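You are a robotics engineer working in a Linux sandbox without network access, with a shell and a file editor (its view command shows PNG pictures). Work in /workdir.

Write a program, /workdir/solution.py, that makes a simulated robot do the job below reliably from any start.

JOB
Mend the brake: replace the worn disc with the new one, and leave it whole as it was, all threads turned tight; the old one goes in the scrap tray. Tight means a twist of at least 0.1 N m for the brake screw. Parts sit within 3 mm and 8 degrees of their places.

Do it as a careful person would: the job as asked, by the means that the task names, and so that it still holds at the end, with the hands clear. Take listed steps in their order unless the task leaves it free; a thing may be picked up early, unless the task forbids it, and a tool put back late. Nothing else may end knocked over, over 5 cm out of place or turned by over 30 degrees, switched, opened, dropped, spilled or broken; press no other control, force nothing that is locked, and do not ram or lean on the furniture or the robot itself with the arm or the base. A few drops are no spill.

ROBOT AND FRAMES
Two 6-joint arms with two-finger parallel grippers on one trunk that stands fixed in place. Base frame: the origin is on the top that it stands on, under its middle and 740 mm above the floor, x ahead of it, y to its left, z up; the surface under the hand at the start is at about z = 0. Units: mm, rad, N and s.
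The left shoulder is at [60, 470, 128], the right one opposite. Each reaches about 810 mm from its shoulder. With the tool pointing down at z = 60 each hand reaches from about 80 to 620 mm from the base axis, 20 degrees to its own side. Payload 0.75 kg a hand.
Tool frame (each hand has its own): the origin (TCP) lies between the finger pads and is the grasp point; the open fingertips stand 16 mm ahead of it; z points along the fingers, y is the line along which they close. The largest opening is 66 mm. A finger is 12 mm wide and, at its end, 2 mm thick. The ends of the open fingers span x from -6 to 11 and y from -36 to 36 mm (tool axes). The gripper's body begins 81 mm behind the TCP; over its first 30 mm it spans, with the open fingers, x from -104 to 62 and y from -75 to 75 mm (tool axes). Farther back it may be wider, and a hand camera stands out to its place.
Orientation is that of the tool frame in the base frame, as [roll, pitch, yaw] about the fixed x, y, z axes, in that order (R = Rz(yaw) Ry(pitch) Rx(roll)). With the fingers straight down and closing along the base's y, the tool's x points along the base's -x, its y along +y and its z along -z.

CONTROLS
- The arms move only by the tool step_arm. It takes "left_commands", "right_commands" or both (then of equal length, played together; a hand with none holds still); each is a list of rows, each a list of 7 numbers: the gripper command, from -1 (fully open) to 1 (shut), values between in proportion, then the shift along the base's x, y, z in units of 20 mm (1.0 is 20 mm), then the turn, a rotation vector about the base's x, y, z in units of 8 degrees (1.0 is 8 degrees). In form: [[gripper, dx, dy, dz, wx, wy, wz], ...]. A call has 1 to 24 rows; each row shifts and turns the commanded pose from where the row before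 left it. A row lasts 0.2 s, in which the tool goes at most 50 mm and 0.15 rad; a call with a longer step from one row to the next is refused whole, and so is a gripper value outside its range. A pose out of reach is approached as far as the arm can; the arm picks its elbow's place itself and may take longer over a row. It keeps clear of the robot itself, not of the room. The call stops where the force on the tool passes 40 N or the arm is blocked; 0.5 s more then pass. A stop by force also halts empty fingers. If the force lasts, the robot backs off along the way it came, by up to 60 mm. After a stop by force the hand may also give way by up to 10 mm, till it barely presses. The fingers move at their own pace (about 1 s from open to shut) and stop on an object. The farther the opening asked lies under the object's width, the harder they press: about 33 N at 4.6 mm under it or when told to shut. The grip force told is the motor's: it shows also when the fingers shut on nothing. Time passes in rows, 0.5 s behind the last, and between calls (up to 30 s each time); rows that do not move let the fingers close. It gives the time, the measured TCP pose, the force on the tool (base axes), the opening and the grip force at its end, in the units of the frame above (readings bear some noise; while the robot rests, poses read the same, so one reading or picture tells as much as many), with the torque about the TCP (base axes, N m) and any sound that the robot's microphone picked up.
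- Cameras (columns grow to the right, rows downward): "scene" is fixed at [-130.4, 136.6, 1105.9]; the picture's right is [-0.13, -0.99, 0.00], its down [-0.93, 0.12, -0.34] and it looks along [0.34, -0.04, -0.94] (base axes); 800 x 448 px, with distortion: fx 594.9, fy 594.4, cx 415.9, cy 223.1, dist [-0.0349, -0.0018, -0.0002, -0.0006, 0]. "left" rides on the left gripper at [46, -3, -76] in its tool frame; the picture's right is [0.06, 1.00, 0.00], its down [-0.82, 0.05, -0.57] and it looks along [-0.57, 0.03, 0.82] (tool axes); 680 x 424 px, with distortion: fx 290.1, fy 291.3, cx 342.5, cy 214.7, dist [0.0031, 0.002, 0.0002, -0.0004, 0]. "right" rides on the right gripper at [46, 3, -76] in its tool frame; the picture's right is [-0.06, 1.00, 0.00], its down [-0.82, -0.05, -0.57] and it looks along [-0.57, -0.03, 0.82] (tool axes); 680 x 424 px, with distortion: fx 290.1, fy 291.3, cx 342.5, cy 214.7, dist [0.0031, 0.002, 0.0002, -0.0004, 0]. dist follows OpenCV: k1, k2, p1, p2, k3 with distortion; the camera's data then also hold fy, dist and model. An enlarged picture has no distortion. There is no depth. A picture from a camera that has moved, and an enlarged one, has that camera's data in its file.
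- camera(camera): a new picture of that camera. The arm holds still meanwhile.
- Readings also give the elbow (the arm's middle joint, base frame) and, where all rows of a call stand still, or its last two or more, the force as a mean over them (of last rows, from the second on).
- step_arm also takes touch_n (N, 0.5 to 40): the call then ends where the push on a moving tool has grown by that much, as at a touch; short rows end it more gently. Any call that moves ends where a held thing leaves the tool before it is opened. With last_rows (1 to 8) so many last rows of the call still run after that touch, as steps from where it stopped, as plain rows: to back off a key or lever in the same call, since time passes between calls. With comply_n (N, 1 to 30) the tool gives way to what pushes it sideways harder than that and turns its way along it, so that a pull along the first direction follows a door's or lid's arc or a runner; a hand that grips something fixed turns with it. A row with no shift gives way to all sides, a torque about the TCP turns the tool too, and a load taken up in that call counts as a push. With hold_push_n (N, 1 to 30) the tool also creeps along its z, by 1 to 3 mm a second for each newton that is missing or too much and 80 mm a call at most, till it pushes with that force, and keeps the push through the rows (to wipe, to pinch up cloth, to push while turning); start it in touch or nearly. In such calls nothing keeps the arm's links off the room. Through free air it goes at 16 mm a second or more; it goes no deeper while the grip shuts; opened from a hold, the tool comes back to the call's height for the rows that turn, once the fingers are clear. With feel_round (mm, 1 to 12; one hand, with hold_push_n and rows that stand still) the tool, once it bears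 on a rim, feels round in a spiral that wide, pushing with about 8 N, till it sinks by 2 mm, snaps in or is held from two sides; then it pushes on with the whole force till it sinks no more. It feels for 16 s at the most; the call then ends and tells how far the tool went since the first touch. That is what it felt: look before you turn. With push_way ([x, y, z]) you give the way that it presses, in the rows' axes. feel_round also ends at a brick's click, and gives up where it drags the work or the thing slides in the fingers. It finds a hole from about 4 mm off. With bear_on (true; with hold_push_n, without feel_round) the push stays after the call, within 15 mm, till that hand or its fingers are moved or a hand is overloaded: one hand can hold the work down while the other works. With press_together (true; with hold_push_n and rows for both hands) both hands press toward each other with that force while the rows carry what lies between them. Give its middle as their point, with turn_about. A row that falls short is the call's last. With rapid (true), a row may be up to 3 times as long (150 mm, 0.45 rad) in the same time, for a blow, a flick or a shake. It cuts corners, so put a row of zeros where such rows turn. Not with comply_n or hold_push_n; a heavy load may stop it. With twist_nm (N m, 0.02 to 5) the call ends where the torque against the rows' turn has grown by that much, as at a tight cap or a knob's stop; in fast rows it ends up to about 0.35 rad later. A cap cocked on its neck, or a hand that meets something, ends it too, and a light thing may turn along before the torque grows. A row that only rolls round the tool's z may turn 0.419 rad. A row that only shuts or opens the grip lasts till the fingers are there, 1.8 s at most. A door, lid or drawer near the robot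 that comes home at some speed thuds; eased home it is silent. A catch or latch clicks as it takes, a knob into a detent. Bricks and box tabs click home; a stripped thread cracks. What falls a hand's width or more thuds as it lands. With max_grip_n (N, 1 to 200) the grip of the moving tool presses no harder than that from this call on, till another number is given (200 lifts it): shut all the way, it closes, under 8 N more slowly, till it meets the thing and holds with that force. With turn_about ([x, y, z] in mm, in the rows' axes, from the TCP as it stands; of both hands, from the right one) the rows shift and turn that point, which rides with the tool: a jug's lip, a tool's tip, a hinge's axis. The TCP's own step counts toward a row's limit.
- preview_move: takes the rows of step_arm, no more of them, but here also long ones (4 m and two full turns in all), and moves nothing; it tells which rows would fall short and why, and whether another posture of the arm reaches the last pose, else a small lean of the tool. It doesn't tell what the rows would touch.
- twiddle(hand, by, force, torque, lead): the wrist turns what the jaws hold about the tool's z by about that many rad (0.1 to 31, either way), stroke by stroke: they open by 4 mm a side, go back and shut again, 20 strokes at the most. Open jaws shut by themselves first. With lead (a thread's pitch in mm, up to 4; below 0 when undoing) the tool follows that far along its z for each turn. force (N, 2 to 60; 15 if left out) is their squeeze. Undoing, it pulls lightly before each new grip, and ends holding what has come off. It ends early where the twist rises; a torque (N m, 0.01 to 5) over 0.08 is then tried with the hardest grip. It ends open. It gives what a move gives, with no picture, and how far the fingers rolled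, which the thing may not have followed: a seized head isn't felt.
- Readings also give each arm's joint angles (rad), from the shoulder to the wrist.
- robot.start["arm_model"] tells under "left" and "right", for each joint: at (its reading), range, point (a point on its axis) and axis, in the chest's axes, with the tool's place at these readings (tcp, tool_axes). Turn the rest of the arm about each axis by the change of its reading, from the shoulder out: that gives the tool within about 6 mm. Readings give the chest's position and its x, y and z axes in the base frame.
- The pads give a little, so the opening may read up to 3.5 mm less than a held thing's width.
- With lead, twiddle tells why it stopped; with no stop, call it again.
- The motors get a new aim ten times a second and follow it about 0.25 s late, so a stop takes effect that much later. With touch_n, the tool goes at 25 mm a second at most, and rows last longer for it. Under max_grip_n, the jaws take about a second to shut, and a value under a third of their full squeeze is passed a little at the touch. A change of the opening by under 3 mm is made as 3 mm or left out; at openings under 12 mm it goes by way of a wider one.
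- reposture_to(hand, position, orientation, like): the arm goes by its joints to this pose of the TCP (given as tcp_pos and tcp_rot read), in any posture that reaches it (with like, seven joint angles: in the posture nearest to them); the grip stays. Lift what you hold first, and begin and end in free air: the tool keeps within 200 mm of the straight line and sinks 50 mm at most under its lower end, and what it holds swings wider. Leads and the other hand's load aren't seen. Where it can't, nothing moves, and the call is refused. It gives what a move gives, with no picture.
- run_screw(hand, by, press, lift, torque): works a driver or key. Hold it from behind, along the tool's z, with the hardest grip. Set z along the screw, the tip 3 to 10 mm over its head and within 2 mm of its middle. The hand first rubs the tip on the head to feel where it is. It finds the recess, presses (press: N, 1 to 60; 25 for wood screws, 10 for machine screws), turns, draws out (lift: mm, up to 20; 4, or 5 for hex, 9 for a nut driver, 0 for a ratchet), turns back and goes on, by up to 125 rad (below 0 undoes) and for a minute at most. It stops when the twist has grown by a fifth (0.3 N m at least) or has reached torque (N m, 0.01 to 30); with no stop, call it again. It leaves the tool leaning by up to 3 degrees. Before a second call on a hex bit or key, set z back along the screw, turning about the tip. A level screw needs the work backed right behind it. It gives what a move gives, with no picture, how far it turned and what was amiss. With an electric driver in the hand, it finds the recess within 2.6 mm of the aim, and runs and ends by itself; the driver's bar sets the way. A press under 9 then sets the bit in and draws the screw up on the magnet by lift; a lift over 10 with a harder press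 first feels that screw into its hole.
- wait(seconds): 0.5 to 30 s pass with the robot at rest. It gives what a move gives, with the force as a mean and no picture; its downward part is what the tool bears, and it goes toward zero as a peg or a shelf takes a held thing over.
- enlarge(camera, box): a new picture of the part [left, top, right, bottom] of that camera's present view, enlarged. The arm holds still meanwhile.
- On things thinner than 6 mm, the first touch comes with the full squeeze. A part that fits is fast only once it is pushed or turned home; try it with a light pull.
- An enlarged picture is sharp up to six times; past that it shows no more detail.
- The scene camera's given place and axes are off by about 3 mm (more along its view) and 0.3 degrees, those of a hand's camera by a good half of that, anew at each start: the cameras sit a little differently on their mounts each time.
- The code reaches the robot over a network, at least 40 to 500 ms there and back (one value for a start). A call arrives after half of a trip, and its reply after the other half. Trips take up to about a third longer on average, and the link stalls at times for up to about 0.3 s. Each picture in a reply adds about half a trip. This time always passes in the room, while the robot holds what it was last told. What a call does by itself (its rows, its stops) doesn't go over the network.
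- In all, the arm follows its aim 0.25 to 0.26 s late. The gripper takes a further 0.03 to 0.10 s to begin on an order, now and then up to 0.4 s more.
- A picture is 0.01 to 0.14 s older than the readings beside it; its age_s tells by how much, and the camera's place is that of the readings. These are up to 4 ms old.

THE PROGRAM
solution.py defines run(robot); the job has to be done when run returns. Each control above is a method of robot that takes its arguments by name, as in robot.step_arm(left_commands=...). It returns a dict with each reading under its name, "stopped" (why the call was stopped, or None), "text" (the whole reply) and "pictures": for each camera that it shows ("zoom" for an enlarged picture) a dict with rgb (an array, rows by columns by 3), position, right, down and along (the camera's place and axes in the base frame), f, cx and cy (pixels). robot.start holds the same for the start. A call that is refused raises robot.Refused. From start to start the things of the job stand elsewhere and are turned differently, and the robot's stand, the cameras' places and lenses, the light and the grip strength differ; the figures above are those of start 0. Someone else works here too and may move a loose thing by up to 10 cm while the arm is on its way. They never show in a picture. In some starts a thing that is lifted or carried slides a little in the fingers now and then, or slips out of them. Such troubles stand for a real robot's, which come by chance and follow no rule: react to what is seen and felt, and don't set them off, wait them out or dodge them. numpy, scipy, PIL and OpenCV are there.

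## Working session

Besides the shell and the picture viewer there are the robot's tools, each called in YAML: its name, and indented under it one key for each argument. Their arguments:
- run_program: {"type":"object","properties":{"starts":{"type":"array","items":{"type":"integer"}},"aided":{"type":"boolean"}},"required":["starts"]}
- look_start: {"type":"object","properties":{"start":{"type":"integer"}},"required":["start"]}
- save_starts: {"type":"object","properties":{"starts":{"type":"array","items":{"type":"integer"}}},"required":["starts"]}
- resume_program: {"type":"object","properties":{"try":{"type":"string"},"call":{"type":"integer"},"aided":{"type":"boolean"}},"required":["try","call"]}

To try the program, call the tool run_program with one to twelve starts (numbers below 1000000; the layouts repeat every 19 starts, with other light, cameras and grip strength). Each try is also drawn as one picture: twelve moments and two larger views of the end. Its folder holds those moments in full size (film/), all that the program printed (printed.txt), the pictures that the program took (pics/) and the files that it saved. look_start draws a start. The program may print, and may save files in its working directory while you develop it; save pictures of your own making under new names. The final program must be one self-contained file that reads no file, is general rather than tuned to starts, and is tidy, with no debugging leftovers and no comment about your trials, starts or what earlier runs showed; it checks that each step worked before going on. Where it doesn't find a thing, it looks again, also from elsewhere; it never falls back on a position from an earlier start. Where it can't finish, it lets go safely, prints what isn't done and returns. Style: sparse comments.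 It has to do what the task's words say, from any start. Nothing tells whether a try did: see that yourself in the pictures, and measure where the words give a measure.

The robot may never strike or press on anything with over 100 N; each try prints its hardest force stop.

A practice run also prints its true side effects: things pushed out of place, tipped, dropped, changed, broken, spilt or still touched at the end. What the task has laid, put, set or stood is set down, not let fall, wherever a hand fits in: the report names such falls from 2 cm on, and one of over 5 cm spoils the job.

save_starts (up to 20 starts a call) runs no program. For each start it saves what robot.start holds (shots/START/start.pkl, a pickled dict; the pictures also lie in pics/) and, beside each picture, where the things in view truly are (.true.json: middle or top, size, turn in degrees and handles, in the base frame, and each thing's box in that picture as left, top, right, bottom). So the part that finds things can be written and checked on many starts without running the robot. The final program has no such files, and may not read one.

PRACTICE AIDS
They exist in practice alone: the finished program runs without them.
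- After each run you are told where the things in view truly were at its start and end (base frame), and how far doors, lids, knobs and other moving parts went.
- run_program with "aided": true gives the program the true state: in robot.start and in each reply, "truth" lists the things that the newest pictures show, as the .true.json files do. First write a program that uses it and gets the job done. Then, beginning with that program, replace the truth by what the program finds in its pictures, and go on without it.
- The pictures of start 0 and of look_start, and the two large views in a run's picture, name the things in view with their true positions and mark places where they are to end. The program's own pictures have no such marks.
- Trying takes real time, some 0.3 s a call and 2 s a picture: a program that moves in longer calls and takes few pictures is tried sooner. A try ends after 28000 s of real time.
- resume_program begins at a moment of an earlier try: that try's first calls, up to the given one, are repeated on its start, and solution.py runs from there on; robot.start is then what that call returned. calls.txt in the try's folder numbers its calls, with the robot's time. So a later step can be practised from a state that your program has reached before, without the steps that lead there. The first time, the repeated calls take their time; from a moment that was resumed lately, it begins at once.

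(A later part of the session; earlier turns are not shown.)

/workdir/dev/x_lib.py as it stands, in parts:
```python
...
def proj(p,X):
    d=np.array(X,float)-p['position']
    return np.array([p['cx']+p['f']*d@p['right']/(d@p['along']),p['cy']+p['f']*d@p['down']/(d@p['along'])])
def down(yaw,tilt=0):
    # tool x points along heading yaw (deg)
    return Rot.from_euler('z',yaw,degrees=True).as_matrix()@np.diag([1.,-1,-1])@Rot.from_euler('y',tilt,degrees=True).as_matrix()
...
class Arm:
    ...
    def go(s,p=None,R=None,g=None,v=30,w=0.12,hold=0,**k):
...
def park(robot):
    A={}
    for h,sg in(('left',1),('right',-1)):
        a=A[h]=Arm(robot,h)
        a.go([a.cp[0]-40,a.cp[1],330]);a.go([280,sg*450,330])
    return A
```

View /workdir/pics/v.png

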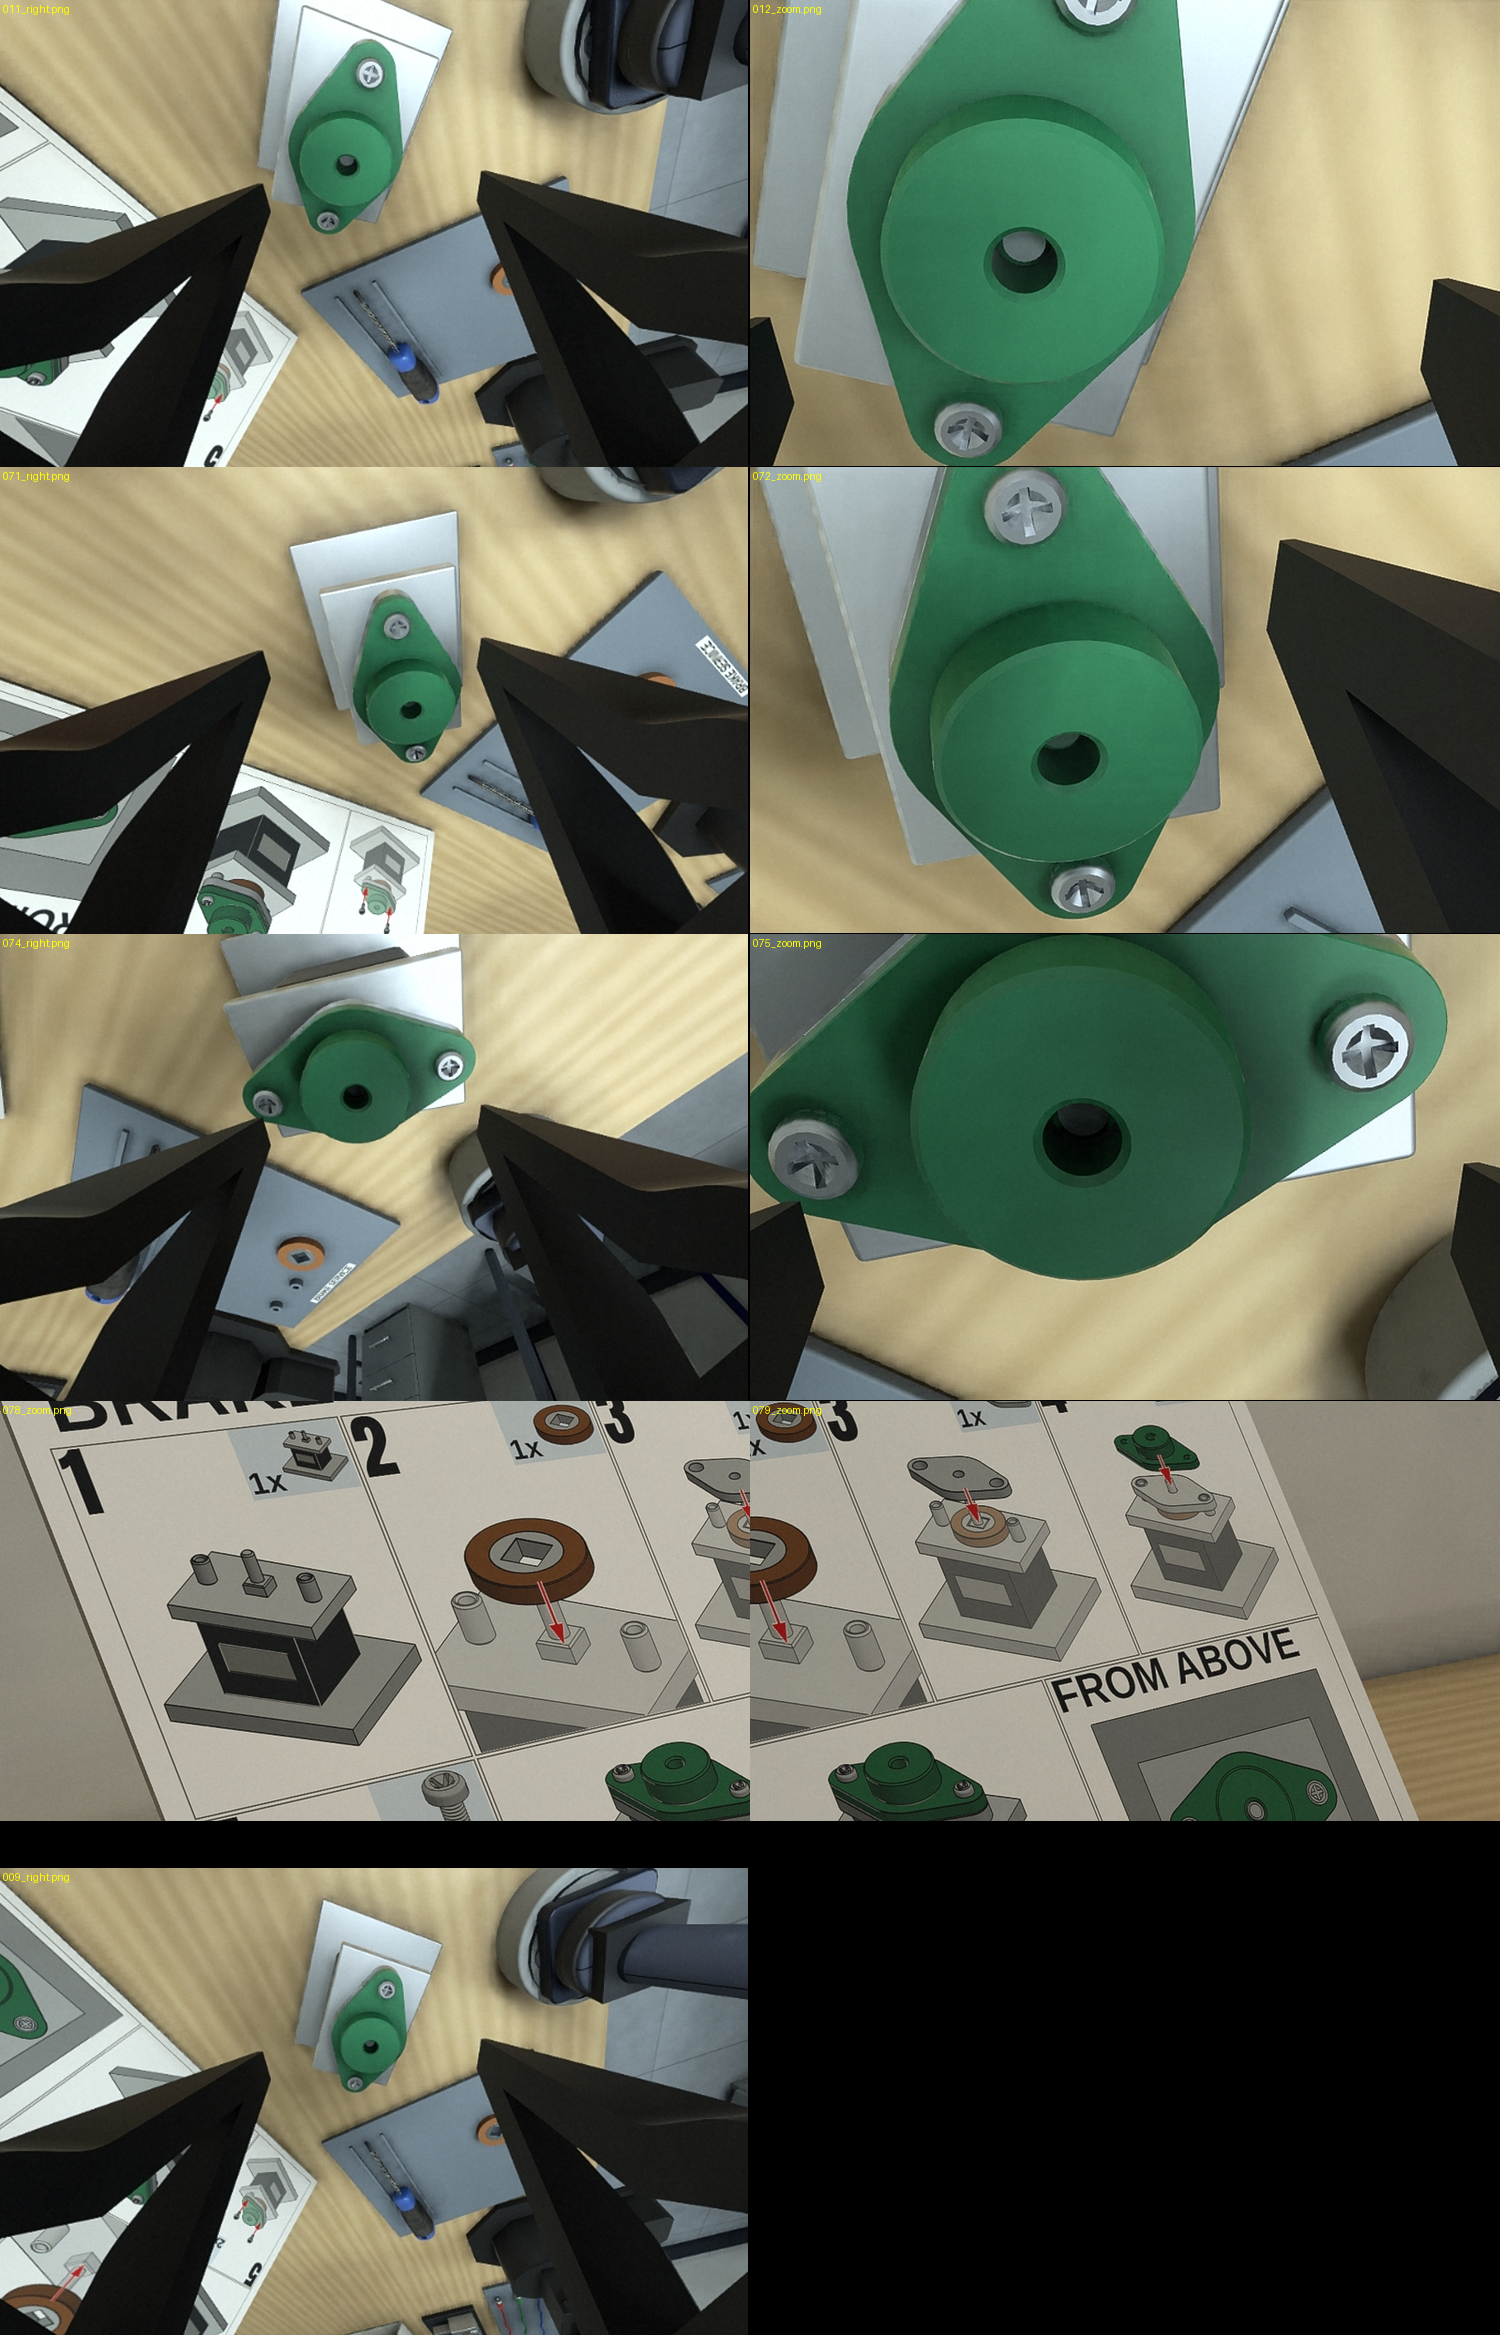

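```bash
cd /workdir; cat runs/005_start9/pics/012_zoom.json; echo; cat > dev/v_core.py <<'EOF'
import cv2
import numpy as np
from scipy.spatial import ConvexHull
from scipy.spatial.transform import Rotation

# ---------------------------------------------------------------- geometry


def pose(p=(0, 0, 0), R=None):
    T = np.eye(4)
    T[:3, 3] = p
    if R is not None:
        T[:3, :3] = R
    return T


def rot(v):
    return Rotation.from_rotvec(v).as_matrix()


def rotvec(R):
    return Rotation.from_matrix(R[:3, :3]).as_rotvec()


def flat(x, y, z, yaw=0.0):
    return pose((x, y, z), rot((0, 0, yaw)))


def inv(T):
    return pose(-T[:3, :3].T @ T[:3, 3], T[:3, :3].T)


def apply(T, X):
    return np.asarray(X, float) @ T[:3, :3].T + T[:3, 3]


def unit(v):
    return v / (np.linalg.norm(v, axis=-1, keepdims=True) + 1e-12)


def wrap(a, period=2 * np.pi):
    return (a + period / 2) % period - period / 2


def heading(T):
    return np.arctan2(T[1, 0], T[0, 0])


def lean(T):
    return np.degrees(np.arccos(min(1.0, abs(T[2, 2]))))


# ---------------------------------------------------------------- shapes


def circle(r, z, x=0.0, y=0.0, n=48):
    a = np.arange(n) * 2 * np.pi / n
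    return np.c_[x + r * np.cos(a), y + r * np.sin(a), np.full(n, z)]


def oblong(a, b, z):
    return np.array([[a, b, z], [-a, b, z], [-a, -b, z], [a, -b, z]], float)


class Solid:
    """A convex piece: it gives an outline and hides what lies behind it."""

    def __init__(self, name, points, weight=1.0):
        hull = ConvexHull(np.vstack(points))
        self.name, self.weight = name, weight
        self.points = hull.points[hull.vertices]
        self.planes = np.unique(hull.equations.round(5), axis=0)

    def outline(self, eye_T):
        P = apply(eye_T, self.points)
        if P[:, 2].min() < 3:
            return None
        flat_points = (P[:, :2] / P[:, 2:] * 1000).astype(np.float32)
        return self.points[cv2.convexHull(flat_points, returnPoints=False).ravel()]

    def hides(self, eye, X, grow):
        a = self.planes[:, :3] @ eye + self.planes[:, 3] - grow
        b = (X - eye) @ self.planes[:, :3].T
        t = -a / np.where(np.abs(b) < 1e-9, 1e-9, b)
        enter = np.where(b < 0, t, 0).max(1)
        leave = np.where(b >= 0, t, 9).min(1)
        return (enter < leave) & (enter < 1 - (2 * max(grow, 0) + 0.3) / np.linalg.norm(X - eye, axis=1))


class Rim:
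    """A closed edge on a face that looks along +z."""

    def __init__(self, name, points, weight=1.0):
        self.name, self.points, self.weight = name, points, weight

    def outline(self, eye_T):
        P = apply(eye_T, self.points)
        return self.points if P[:, 2].min() > 3 and eye_T[:3, 2] @ P[0] < 0 else None


def drum(name, r, z0, z1, x=0.0, bevel=0.0, weight=1.0, n=48):
    return Solid(name, [circle(r - c, z, x, n=n) for c, z in
                        ((0, z0), (0, z1 - bevel), (bevel, z1))], weight)


def slab(name, a, b, z0, z1, bevel=0.0, weight=1.0):
    return Solid(name, [oblong(a - c, b - c, z) for c, z in
                        ((bevel, z0), (0, z0 + bevel), (0, z1 - bevel), (bevel, z1))], weight)


def lozenge(z, less=0.0):
    return np.vstack([circle(25 - less, z, n=64), circle(10 - less, z, 34), circle(10 - less, z, -34)])


# ---------------------------------------------------------------- pictures


class View:
    """A picture with its lens; T is the camera's pose as the robot gives it."""

    def __init__(self, pic):
        self.rgb = np.ascontiguousarray(pic["rgb"][..., :3]).astype(np.uint8)
        self.h, self.w = self.rgb.shape[:2]
        self.f = np.array([pic["f"], pic.get("fy", pic["f"])], float)
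        self.c = np.array([pic["cx"], pic["cy"]], float) + CENTRE_SHIFT
        self.dist = np.array(pic.get("dist", np.zeros(5)), float)
        axes = np.c_[pic["right"], pic["down"], pic["along"]]
        self.T = pose(pic["position"], Rotation.from_matrix(axes).as_matrix())
        self.tone = cv2.GaussianBlur(np.sqrt(self.rgb.astype(np.float32) * 255 + 800), (0, 0), 0.7)
        self.blind = np.zeros((self.h, self.w), np.uint8)

    def project(self, P):
        P = np.atleast_2d(P)
        x, y = (P[:, :2] / np.maximum(P[:, 2:], 1e-3)).T
        k1, k2, p1, p2, k3 = self.dist
        r = np.minimum(x * x + y * y, 3.0)
        s = 1 + r * (k1 + r * (k2 + r * k3))
        return np.c_[x * s + 2 * p1 * x * y + p2 * (r + 2 * x * x),
                     y * s + p1 * (r + 2 * y * y) + 2 * p2 * x * y] * self.f + self.c

    def rays(self, uv):
        uv = np.atleast_2d(uv).astype(float)
        P = np.c_[(uv - self.c) / self.f, np.ones(len(uv))]
        for _ in range(5):
            P[:, :2] += (uv - self.project(P)) / self.f
        return P

    def on_level(self, uv, z, T=None):
        T = self.T if T is None else T
        d = self.rays(uv) @ T[:3, :3].T
        return T[:3, 3] + d * ((z - T[2, 3]) / np.minimum(d[:, 2], -1e-3))[:, None]

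    def inside(self, uv, margin=0):
        ok = np.all((uv >= margin) & (uv <= np.array([self.w, self.h]) - 1 - margin), axis=1)
        at = uv[ok].round().astype(int)
        ok[ok] = self.blind[at[:, 1], at[:, 0]] == 0
        return ok

    def sample(self, image, uv):
        maps = uv.astype(np.float32).reshape(len(uv), -1, 2)
        out = cv2.remap(image, maps, None, cv2.INTER_LINEAR, borderMode=cv2.BORDER_REPLICATE)
        return out.reshape(uv.shape[:-1] + image.shape[2:])


CENTRE_SHIFT = 0.0


def edge_points(view, T, body, others=(), gap=6.0):
    """Visible points on the edges of a body at pose T in the camera's frame."""
    X, D, owner = [], [], []
    for i, piece in enumerate(body):
        loop = piece.outline(T) if piece.weight else None
        if loop is None:
            continue
        loop = np.vstack([loop, loop[:1]])
        P = apply(T, loop)
        step = np.linalg.norm(np.diff(P[:, :2] / P[:, 2:], axis=0), axis=1) * view.f[0]
        run = np.r_[0, np.cumsum(step)]
        n = int(np.clip(run[-1] / gap, 12, 260))
        at = (np.arange(n) + 0.5) * run[-1] / n
        k = np.searchsorted(run, at) - 1
        d = loop[k + 1] - loop[k]
        X.append(loop[k] + d * ((at - run[k]) / step[k])[:, None])
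        D.append(unit(d))
        owner.append(np.full(n, i))
    if not X:
        return np.zeros((0, 3)), np.zeros((0, 2)), np.zeros((0, 2)), np.zeros(0, int)
    X, D, owner = np.vstack(X), np.vstack(D), np.concatenate(owner)
    uv = view.project(apply(T, X))
    keep = view.inside(uv, 4)
    for To, pieces, grow in [(T, body, -0.15)] + [(To, b, 0.6) for To, b in others]:
        eye, Xo = inv(To)[:3, 3], apply(inv(To) @ T, X)
        for i, piece in enumerate(pieces):
            if isinstance(piece, Solid) and keep.any():
                test = keep & ((owner != i) | (pieces is not body))
                keep[test] = ~piece.hides(eye, Xo[test], grow)
    X, D, owner, uv = X[keep], D[keep], owner[keep], uv[keep]
    t = unit(view.project(apply(T, X + 0.05 * D)) - uv)
    return X, uv, np.c_[t[:, 1], -t[:, 0]], owner


def edge_profiles(view, uv, normal, reach):
    """Edge strength at half-pixel steps along each normal."""
    s = np.arange(-2 * reach - 2, 2 * reach + 3) * 0.5
    along = np.c_[-normal[:, 1], normal[:, 0]]
    line = uv[:, None] + s[None, :, None] * normal[:, None]
    tone = sum(view.sample(view.tone, line + k * along[:, None]) for k in (-1.5, 0, 1.5)) / 3
    change = tone[:, 2:] - tone[:, :-2]
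    grey = change.mean(2, keepdims=True)
    return s[1:-1], np.sqrt((grey ** 2).sum(2) + 3 * ((change - grey) ** 2).sum(2))


def nearest_edges(view, uv, normal, reach):
    s, g = edge_profiles(view, uv, normal, int(np.ceil(reach)))
    mid = g[:, 1:-1]
    peak = (mid >= g[:, :-2]) & (mid > g[:, 2:])
    merit = peak * mid / (mid + 12) * np.exp(-0.5 * (s[1:-1] / (0.7 * reach)) ** 2)
    k, rows = merit.argmax(1) + 1, np.arange(len(uv))
    a, b, c = g[rows, k - 1], g[rows, k], g[rows, k + 1]
    offset = s[k] + 0.25 * (a - c) / np.minimum(a - 2 * b + c, -1e-6)
    return offset, np.where(merit.max(1) > 0, b, 0.0)


def fit_pose(views, body, T0, spread, reaches=(6, 4, 3, 2, 2), prior=None, pivot=(0, 0, 0)):
    """Refine a body's pose on its edges.

    views: (view, camera pose, other bodies) in one frame, which is also that of T0.
    spread: how far (mm, degrees; the body's axes) the pose may lie from the prior.
    Gives the pose, the share of edge points that match, and their count.
    """
    T, prior = T0.copy(), T0 if prior is None else prior
    pivot = np.array(pivot, float)
    hold = 1 / np.r_[spread[:3], np.radians(spread[3:])] ** 2
    share, count = 0.0, 0
    for reach in reaches:
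        rows = []
        for view, C, others in views:
            Tc = inv(C) @ T
            X, uv, normal, owner = edge_points(view, Tc, body, [(inv(C) @ To, b) for To, b in others])
            if len(X):
                offset, strength = nearest_edges(view, uv, normal, reach)
                trust = np.array([p.weight for p in body])[owner] * np.clip((strength - 1.5) / 6, 0, 1)
                rows.append((view, C, X, uv + offset[:, None] * normal, normal, trust, owner))
        if not rows:
            return T, 0.0, 0
        for _ in range(4):
            J, r = [], []
            for view, C, X, found, normal, _, _ in rows:
                Tc = inv(C) @ T
                P = apply(Tc, X)
                r.append(((found - view.project(P)) * normal).sum(1))
                nf = normal * view.f / P[:, 2:]
                g = np.c_[nf, -(nf * P[:, :2]).sum(1) / P[:, 2]] @ Tc[:3, :3]
                J.append(np.c_[g, np.cross(X - pivot, g)])
            J, r, trust = np.vstack(J), np.concatenate(r), np.concatenate([x[5] for x in rows])
            w = trust / (1 + (r / max(0.5, reach / 4)) ** 2) ** 2 * 0.5
            E = inv(T) @ prior
            back = np.r_[apply(E, pivot) - pivot, rotvec(E)]
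            d = np.linalg.solve(J.T @ (J * w[:, None]) + np.diag(hold), J.T @ (w * r) + hold * back)
            R = rot(d[3:])
            T = T @ pose(d[:3] + pivot - R @ pivot, R)
        good = (np.abs(r) < 1.0) & (trust > 0.05)
        share, count = good.mean(), int(good.sum())
        fit_pose.last = rows, r, J, w  # DEV
    return T, share, count
EOF
cat > dev/dv.py <<'EOF'
import sys,json,glob,pickle,os
sys.path.insert(0,'/workdir/dev')
import numpy as np, cv2
from PIL import Image
np.set_printoptions(precision=2,suppress=True,linewidth=170)
def loadpic(f):
    f=f.replace('.png','').replace('.json','')
    d=json.load(open(f+'.json')); d['rgb']=np.array(Image.open(f+'.png').convert('RGB')); return d
def draw(V,view,items,scale=1):
    im=cv2.resize(view.rgb,None,fx=scale,fy=scale,interpolation=cv2.INTER_CUBIC)
    cols=[(255,0,0),(255,0,255),(0,255,255),(255,255,0),(0,0,255)]
    for j,(T,body) in enumerate(items):
        X,uv,n,o=V.edge_points(view,T,body,[x for k,x in enumerate(items) if k!=j],gap=4)
        for u in ((uv+.5)*scale-.5).round().astype(int): im[u[1],u[0]]=cols[j%5]; im[u[1],min(u[0]+1,im.shape[1]-1)]=cols[j%5]
    return im
def mont(ims,n=2,w=700,f='/workdir/pics/v.png'):
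    h=int(max(i.shape[0]*w/i.shape[1] for i in ims))
    out=np.zeros((h*((len(ims)+n-1)//n),w*n,3),np.uint8)
    for k,i in enumerate(ims):
        x=cv2.resize(i,(w,int(i.shape[0]*w/i.shape[1])),interpolation=cv2.INTER_AREA) if i.shape[1]!=w else i
        out[(k//n)*h:(k//n)*h+x.shape[0],(k%n)*w:(k%n+1)*w]=x
    Image.fromarray(out).save(f)
EOF
cat > dev/t1.py <<'EOF'
from dv import *
import v_core as V
from v_core import *
body=[slab('base',60,50,0,12,0.5),slab('body',30,30,12,68,2,0),slab('top',45,30,68,76,0.5),drum('disc',23,76,84),Solid('plate',[lozenge(84),lozenge(92)]),Solid('flange',[lozenge(92),lozenge(99)]),drum('boss',18,99,112,bevel=1),drum('h1',5.5,99,103,34,1),drum('h2',5.5,99,103,-34,1)]
v=View(loadpic('runs/003_start9/pics/001_zoom'))
T=flat(171,-14,0,np.radians(-129))
T,s,c=fit_pose([(v,v.T,[])],[body[4],body[5]],T,(5,5,5,.3,.3,1),(20,14,10,6,4,3,2),pivot=(0,0,90));print(T,s,c)
im=draw(V,v,[(inv(v.T)@T,body)],2)[80:880,420:1200]
Image.fromarray(im).save('pics/v.png')
EOF
python3 dev/t1.py
```

```text
{"position": [162.7, -62.9, 235.9], "right": [-0.972, 0.2344, 0.0154], "down": [0.2021, 0.8012, 0.5632], "along": [0.1197, 0.5506, -0.8262], "f": 881.0, "cx": 332.1, "cy": 434.4, "age_s": 0.023}
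[[ -0.64   0.77  -0.   171.38]
 [ -0.77  -0.64  -0.   -14.26]
 [ -0.     0.     1.    -0.55]
 [  0.     0.     0.     1.  ]] 0.8613138686131386 118
```

View /workdir/pics/v.png

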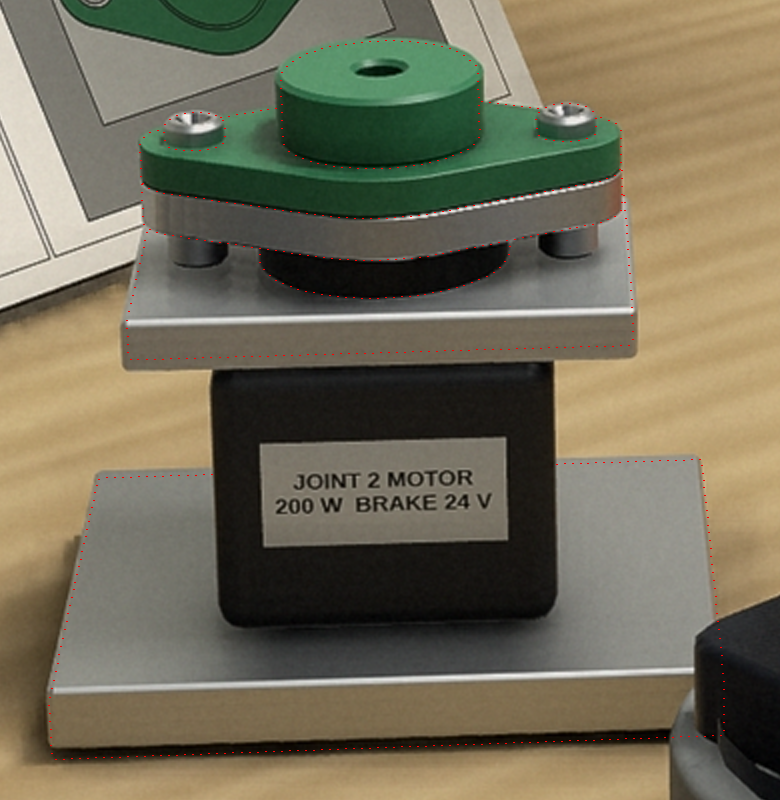

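```bash
cd /workdir; cat >> dev/v_core.py <<'EOF'


def silhouette(view, T, body):
    mask = np.zeros((view.h, view.w), np.uint8)
    for piece in body:
        loop = piece.outline(T) if isinstance(piece, Solid) else None
        if loop is not None:
            uv = np.clip(view.project(apply(T, loop)), -4000, 4000)
            cv2.fillConvexPoly(mask, (uv * 16).round().astype(np.int32), 1, shift=4)
    return mask


def colour_mask(view, kind):
    r, g, b = cv2.GaussianBlur(view.rgb, (0, 0), 0.8).astype(np.float32).transpose(2, 0, 1) + 4
    if kind == "green":
        mask = (g > 1.35 * r) & (g > 1.12 * b) & (g > 20)
    elif kind == "red":
        mask = (r > 2.1 * g) & (r > 2.1 * b) & (r > 35)
    else:
        mask = (r > 1.45 * g) & (r > 2.1 * b) & (g > 1.15 * b) & (r > 35)
    return mask.astype(np.uint8) * (view.blind == 0)


def level_moments(view, C, mask, z):
    v, u = np.nonzero(mask)
    step = max(1, len(u) // 6000)
    X = view.on_level(np.c_[u, v][::step], z, C)
    w = np.linalg.norm(X - C[:3, 3], axis=1) ** 3
    mean = np.average(X[:, :2], 0, w)
    cov = np.cov((X[:, :2] - mean).T, aweights=w)
    return mean, 0.5 * np.arctan2(2 * cov[0, 1], cov[0, 0] - cov[1, 1])
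EOF
cat > dev/t2.py <<'EOF'
from dv import *
import v_core as V
from v_core import *
from scipy.optimize import least_squares
def mk(d):
    return [slab('base',d['ba'],d['bb'],d['b0'],d['b1'],0.6),slab('body',30,30,12,66,2,0),slab('top',d['ta'],d['tb'],66,76,0.6),drum('disc',23,76,84),Solid('plate',[lozenge(84),lozenge(92)]),Solid('flange',[lozenge(92),lozenge(98.5),lozenge(99,.5)]),drum('boss',d['br'],99,112,bevel=1),drum('h1',5.5,99,103,34,1),drum('h2',5.5,99,103,-34,1),Rim('hole',circle(d['hr'],112))]
d=dict(ba=60,bb=50,b0=2,b1=12,ta=45,tb=30,br=18,hr=5)
body=mk(d)
ims=[]
for a,b in (('009_right',None),('011_right','012_zoom'),('071_right','072_zoom'),('074_right','075_zoom')):
    v=View(loadpic('runs/005_start9/pics/'+a))
    v.blind=cv2.dilate((v.rgb.max(2)<35).astype(np.uint8),np.ones((7,7)))
    T=flat(171.3,-13.6,0,np.radians(-129))
    m=colour_mask(v,'green')
    s=cv2.dilate(silhouette(v,inv(v.T)@T,body[5:7]),np.ones((61,61)))
    m=cv2.morphologyEx(m*s,cv2.MORPH_CLOSE,np.ones((5,5)))
    cs,_=cv2.findContours(m,cv2.RETR_EXTERNAL,cv2.CHAIN_APPROX_NONE);m[:]=0;cv2.fillPoly(m,[max(cs,key=len)],1)
    m0,y0=level_moments(v,v.T,m,100)
    T0=T.copy()
    for i in range(3):
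        m1,y1=level_moments(v,v.T,silhouette(v,inv(v.T)@T,body[5:7])*(v.blind==0),100)
        T=flat(T[0,3]+m0[0]-m1[0],T[1,3]+m0[1]-m1[1],0,heading(T)+wrap(y0-y1,np.pi))
    T,s,c=fit_pose([(v,v.T,[])],body[5:7],T,(10,10,10,3,3,5),(10,6,4,3),pivot=(0,0,100))
    T,s,c=fit_pose([(v,v.T,[])],body,T,(10,10,10,4,4,5),(12,10,8,6,4,3,2),pivot=(0,0,100))
    vs=[(v,v.T,[])]
    if b:
        z=View(loadpic('runs/005_start9/pics/'+b));vs.append((z,z.T,[]))
        T,s,c=fit_pose(vs,body,T,(10,10,10,4,4,5),(6,4,3,2),pivot=(0,0,100))
        ims.append(draw(V,z,[(inv(z.T)@T,body)]))
    E=T0@inv(T); tcp=apply(v.T,inv(np.eye(4))[:3,3]*0+[0,-9,88])
    print(a,s,c,'true-read rot',np.degrees(rotvec(E)),'at tcp',apply(E,tcp)-tcp)
    rows,r,J,w=fit_pose.last
    k=0
    for view,C,X,found,normal,trust,owner in rows:
        rr=r[k:k+len(X)]*apply(inv(C)@T,X)[:,2]/view.f[0];k+=len(X)
        print('  ',' '.join(f"{body[i].name}:{np.median(rr[owner==i]):.2f}/{np.median(abs(rr[owner==i])):.2f}" for i in np.unique(owner)))
    ims.append(draw(V,v,[(inv(v.T)@T,body)],2)[:500,350:1150])
mont(ims[1:5],2,750)
EOF
python3 dev/t2.py
```

```text
009_right 0.7665198237885462 174 true-read rot [ 2.18  3.27 -6.42] at tcp [-11.35   3.07   1.96]
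   base:-0.01/0.15 top:0.11/0.50 plate:0.17/0.29 flange:-0.03/0.10 boss:0.88/0.88 h1:-0.86/0.86 h2:-0.24/0.26
011_right 0.6905781584582441 645 true-read rot [ 2.52  3.17 -6.97] at tcp [-11.2    2.99   0.11]
   base:-0.38/0.39 top:0.02/0.07 plate:-0.11/0.11 flange:-0.17/0.18 boss:0.71/0.72 h1:-0.82/0.82 h2:-0.20/0.20 hole:0.73/0.73
   base:0.02/0.04 top:0.09/0.13 plate:0.01/0.02 flange:-0.01/0.02 boss:-0.07/0.19 h1:-0.08/0.08 h2:-0.20/0.20 hole:-0.04/0.23
071_right 0.518210197710718 498 true-read rot [ 2.98  3.5  -7.39] at tcp [-12.21   2.97   0.8 ]
   base:0.01/0.13 top:-0.14/0.27 plate:-0.38/0.54 flange:-0.01/0.25 boss:-0.02/0.38 h1:0.19/0.41 h2:0.00/0.44 hole:-0.03/1.16
   base:0.05/0.07 top:0.29/0.31 plate:-0.17/0.18 flange:-0.01/0.05 boss:-0.04/0.11 h1:-0.03/0.18 h2:-0.00/0.23 hole:-0.07/0.20
074_right 0.568407960199005 457 true-read rot [ 2.94  2.98 -7.29] at tcp [-8.38  1.23 -0.24]
   base:0.04/0.16 top:-0.09/0.23 plate:0.09/0.15 flange:-0.11/0.19 boss:0.25/0.49 h1:-0.03/0.28 h2:-0.16/0.21 hole:-0.20/0.20
   base:0.29/0.29 top:0.02/0.09 plate:0.07/0.09 flange:-0.00/0.02 boss:-0.02/0.15 h1:-0.13/0.13 h2:-0.10/0.10 hole:-0.01/0.12
```

View /workdir/pics/v.png

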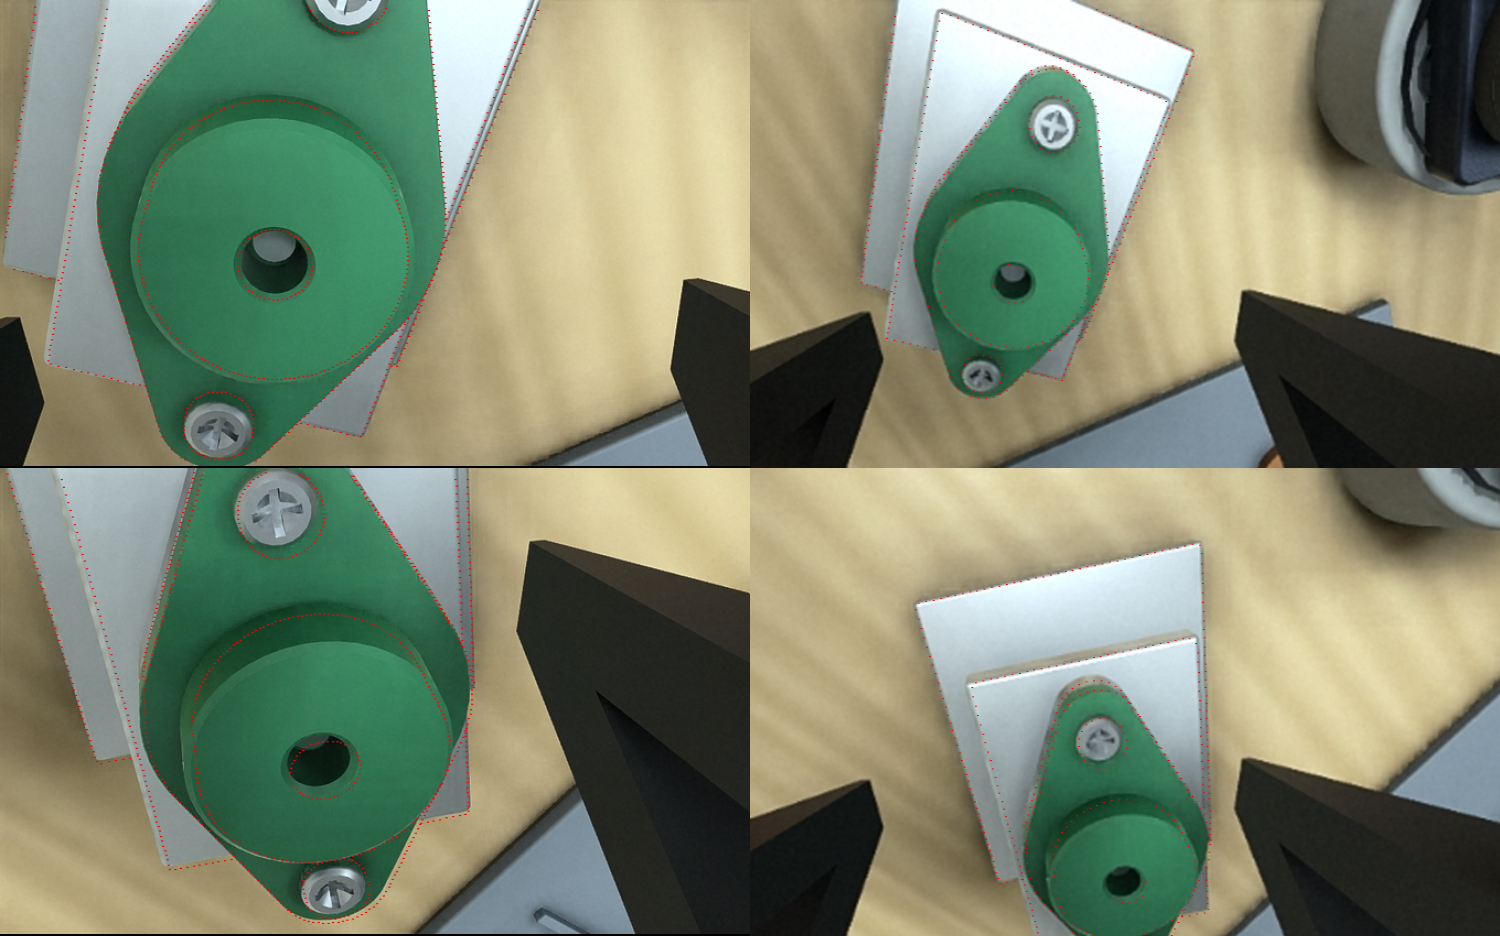

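```bash
cd /workdir; cat >> dev/dv.py <<'EOF'
def fitdims(V,mk,d,keys,sets,reach=3,iters=4,verbose=True):
    """sets: list of [views, T]; joint fit of dims and poses by finite differences on matched edges"""
    from scipy.optimize import least_squares
    for it in range(iters):
        body=mk(d); data=[]
        for S in sets:
            S[1],s,c=V.fit_pose(S[0],body,S[1],(10,10,10,4,4,5),(reach,),pivot=(0,0,90))
            rows,r,J,w=V.fit_pose.last
            cols=[]
            for k in keys:
                d2=dict(d);d2[k]+=0.1;b2=mk(d2);col=[]
                for view,C,X,found,normal,trust,owner in rows:
                    Tc=V.inv(C)@S[1];uv=view.project(V.apply(Tc,X));dd=np.zeros(len(X))
                    for i in np.unique(owner):
                        if body[i].points.shape==b2[i].points.shape and np.allclose(body[i].points,b2[i].points): continue
                        def sd(piece):
                            L=view.project(V.apply(Tc,piece.outline(Tc))).astype(np.float32)
                            return np.array([cv2.pointPolygonTest(L,(float(a),float(b)),True) for a,b in uv[owner==i]]),L.mean(0)
                        a,c0=sd(body[i]);b,_=sd(b2[i])
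                        dd[owner==i]=(b-a)/0.1*np.sign(((uv[owner==i]-c0)*normal[owner==i]).sum(1))
                    col.append(dd)
                cols.append(np.concatenate(col))
            data.append((J,np.array(cols).T,r,w,s))
        H=np.eye(len(keys))*0.5;g=np.zeros(len(keys))
        for J,K,r,w,s in data:
            A=np.linalg.inv(J.T@(J*w[:,None])+np.eye(6)*1e-3);B=J.T@(K*w[:,None])
            H+=K.T@(K*w[:,None])-B.T@A@B;g+=K.T@(w*r)-B.T@A@(J.T@(w*r))
        dl=np.linalg.solve(H,g)
        for k,x in zip(keys,dl): d[k]=d[k]+x
    if verbose: print(' '.join(f"{k}={d[k]:.2f}±{e:.2f}" for k,e in zip(keys,np.sqrt(np.diag(np.linalg.inv(H))))),np.array([x[4] for x in data]))
EOF
cat > dev/t2.py <<'EOF'
from dv import *
import v_core as V
from v_core import *
def mk(d):
    return [slab('base',d['ba'],d['bb'],d['b0'],d['b1'],0.6),slab('body',30,30,12,66,2,0),slab('top',d['ta'],d['tb'],d['t0'],76,0.6),drum('disc',23,76,84),Solid('plate',[lozenge(84),lozenge(92)]),Solid('flange',[lozenge(92),lozenge(d['f1']-.5),lozenge(d['f1'],.5)]),drum('boss',d['br'],d['f1'],112,bevel=1),drum('h1',d['sr'],d['f1'],103,d['sx'],1),drum('h2',d['sr'],d['f1'],103,-d['sx'],1),Rim('hole',circle(d['hr'],112))]
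d=dict(ba=60,bb=50,b0=2,b1=12,ta=45,tb=32,br=19,hr=5.3,t0=66,f1=99,sr=5.3,sx=34)
body=mk(d)
ims=[];sets=[]
for a,b in (('009_right',None),('011_right','012_zoom'),('071_right','072_zoom'),('074_right','075_zoom')):
    v=View(loadpic('runs/005_start9/pics/'+a))
    v.blind=cv2.dilate((v.rgb.max(2)<35).astype(np.uint8),np.ones((7,7)))
    T=flat(171.3,-13.6,0,np.radians(-129))
    m=colour_mask(v,'green')
    s=cv2.dilate(silhouette(v,inv(v.T)@T,body[5:7]),np.ones((61,61)))
    m=cv2.morphologyEx(m*s,cv2.MORPH_CLOSE,np.ones((5,5)))
    cs,_=cv2.findContours(m,cv2.RETR_EXTERNAL,cv2.CHAIN_APPROX_NONE);m[:]=0;cv2.fillPoly(m,[max(cs,key=len)],1)
    m0,y0=level_moments(v,v.T,m,100)
    T=pose([171,-14,100])@pose(R=rot(-np.radians([2.5,3.2,-7])))@pose([-171,14,-100])@T
    for i in range(3):
        m1,y1=level_moments(v,v.T,silhouette(v,inv(v.T)@T,body[5:7])*(v.blind==0),100)
        T[:2,3]+=m0-m1
    T,s,c=fit_pose([(v,v.T,[])],body[5:7],T,(10,10,10,1,1,5),(10,6,4,3),pivot=(0,0,100))
    T,s,c=fit_pose([(v,v.T,[])],body,T,(10,10,10,4,4,5),(8,6,4,3,2),pivot=(0,0,100))
    vs=[(v,v.T,[])]
    if b:
        z=View(loadpic('runs/005_start9/pics/'+b));vs.append((z,z.T,[]))
    sets.append([vs,T])
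z=View(loadpic('runs/003_start9/pics/001_zoom'));sets.append([[(z,z.T,[])],flat(171.4,-14.3,-.5,np.radians(-129.5))])
for r in (6,4,3,2): fitdims(V,mk,d,list(d),sets,r)
for vs,T in sets[1:]:
    z=vs[-1][0];ims.append(draw(V,z,[(inv(z.T)@T,mk(d))]))
    print(np.degrees(rotvec(flat(171.3,-13.6,0,np.radians(-129))@inv(T))))
mont(ims[:4],2,750)
EOF
python3 dev/t2.py
```

```text
ba=59.31±0.12 bb=49.66±0.08 b0=2.37±0.18 b1=13.89±0.33 ta=45.28±0.05 tb=31.26±0.04 br=19.00±0.02 hr=5.48±0.02 t0=66.24±0.11 f1=99.23±0.06 sr=5.37±0.02 sx=34.01±0.03 [0.81 0.77 0.69 0.75 0.89]
ba=59.37±0.13 bb=49.69±0.08 b0=2.28±0.19 b1=13.94±0.34 ta=45.31±0.05 tb=30.99±0.03 br=19.02±0.02 hr=5.49±0.02 t0=66.05±0.11 f1=99.27±0.06 sr=5.38±0.02 sx=34.03±0.04 [0.88 0.87 0.75 0.81 0.89]
ba=59.28±0.13 bb=49.62±0.09 b0=2.32±0.20 b1=14.39±0.34 ta=45.38±0.06 tb=30.85±0.03 br=19.05±0.02 hr=5.49±0.02 t0=65.98±0.12 f1=99.37±0.06 sr=5.40±0.02 sx=34.05±0.04 [0.84 0.89 0.82 0.85 0.9 ]
ba=59.27±0.15 bb=49.59±0.09 b0=2.30±0.22 b1=14.55±0.37 ta=45.46±0.08 tb=30.83±0.03 br=19.06±0.02 hr=5.49±0.02 t0=65.95±0.13 f1=99.38±0.06 sr=5.40±0.03 sx=34.04±0.04 [0.82 0.86 0.82 0.86 0.91]
[ 2.84  3.11 -6.99]
[ 3.02  3.03 -7.38]
[ 2.99  3.2  -7.21]
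[-0.5  -0.1   0.54]
```

View /workdir/pics/v.png

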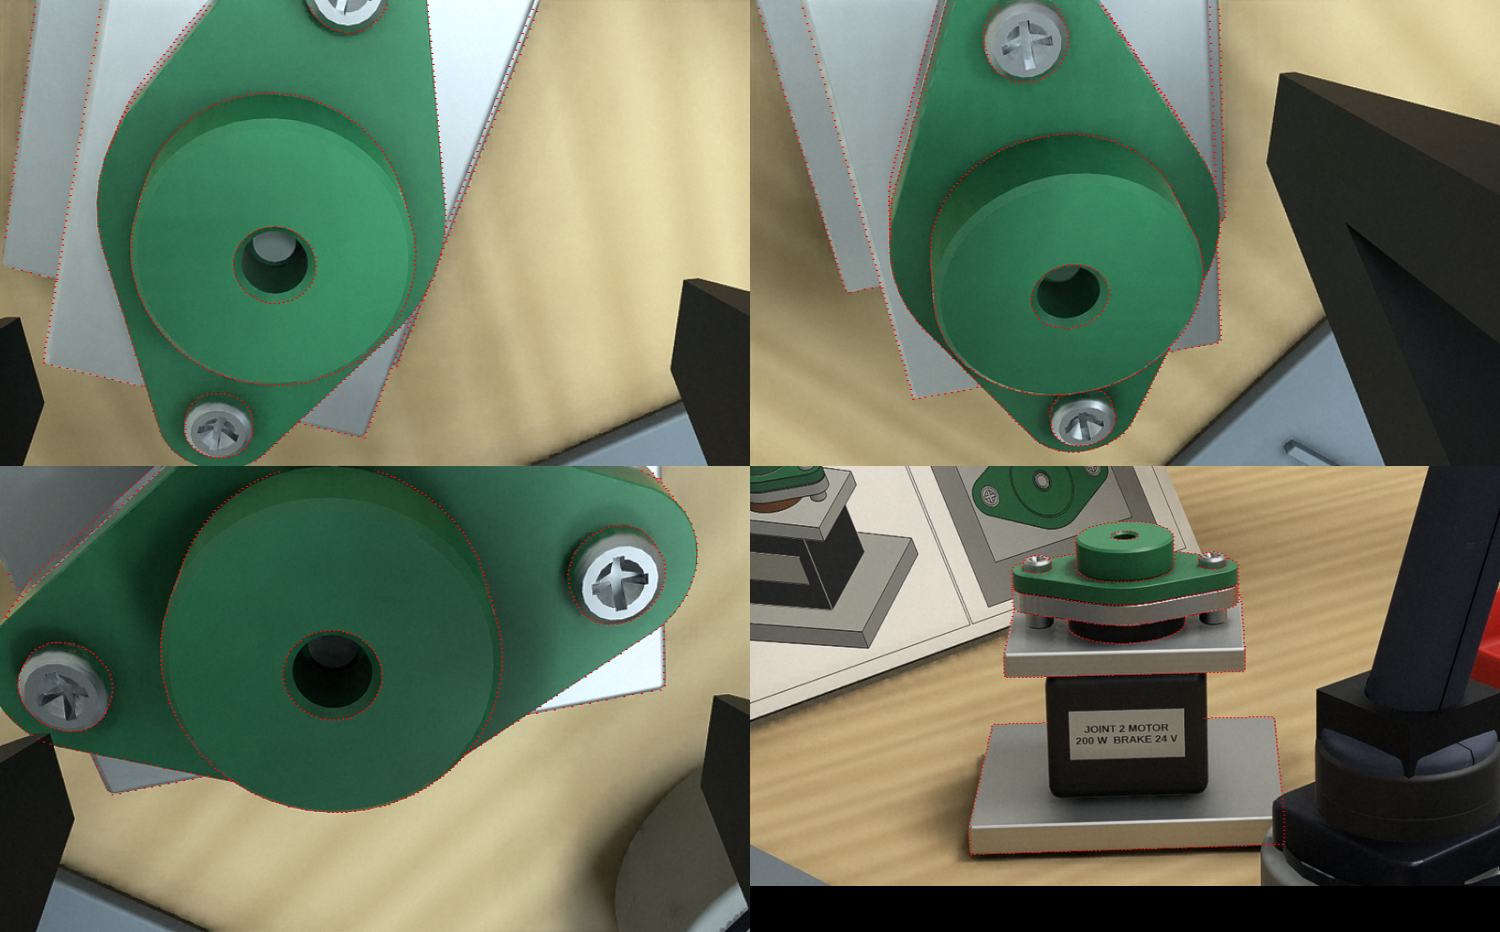

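```bash
cd /workdir; cat > dev/x2.py <<'EOF'
class Kin:
    def __init__(s,start,h):
        m=start['arm_model'][h];k=[0,1,3,4,5,6]
        s.at=np.array(m['at'])[k];s.pt=np.array(m['point'])[k]+start['chest position'];s.ax=np.array(m['axis'])[k];s.ax/=np.linalg.norm(s.ax,axis=1)[:,None]
        s.T=np.eye(4);s.T[:3,3]=np.array(m['tcp'])+start['chest position'];s.T[:3,:3]=Rot.from_matrix(np.array(m['tool_axes']).T).as_matrix()
    def fk(s,q,jac=False):
        T=np.eye(4);P=[];A=[]
        for p,a,d in zip(s.pt,s.ax,q-s.at):
            P.append(T[:3,:3]@p+T[:3,3]);A.append(T[:3,:3]@a)
            R=Rot.from_rotvec(a*d).as_matrix();M=np.eye(4);M[:3,:3]=R;M[:3,3]=p-R@p;T=T@M
        T=T@s.T
        if jac: return T,np.vstack([np.cross(A,T[:3,3]-np.array(P)).T,np.array(A).T])
        return T
    def ik(s,p,R,q):
        q=np.array(q,float)
        for i in range(20):
            T,J=s.fk(q,True);e=np.r_[p-T[:3,3],Rot.from_matrix(R@T[:3,:3].T).as_rotvec()]
            q+=np.linalg.solve(J,e)
            if abs(e).max()<1e-6:break
        return q
def run(robot):
    A=park(robot);log=[]
    for h,sg in(('right',-1),('left',1)):
        a=A[h];K=Kin(robot.start,h)
        a.go([190,sg*10,220],down(sg*105))
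        qr=lambda:np.array(a.o[h+'_joint angles'])[[0,1,3,4,5,6]]
        q0=K.ik(a.cp,a.cR,qr())
        print(K.fk(qr())[:3,3],a.pose()[0])
        def cmd(q,tag,hold=0):
            T=K.fk(q);a.go(T[:3,3],T[:3,:3],hold=hold);log.append((h,tag,q.copy(),K.ik(*a.pose(),qr()),qr(),a.o[h+'_ft_force'],a.o[h+'_torque']))
        for j in range(6):
            st=[.003,.003,.003,.008,.008,.008][j]
            for k in list(range(1,10))+list(range(8,-10,-1))+list(range(-8,1)):
                q=q0.copy();q[j]+=k*st;cmd(q,j)
        a.go([280,sg*450,330],down(180))
    pickle.dump(log,open('log.pkl','wb'))
EOF
cat dev/x_lib.py dev/x2.py > solution.py
```

```text
(no output)
```

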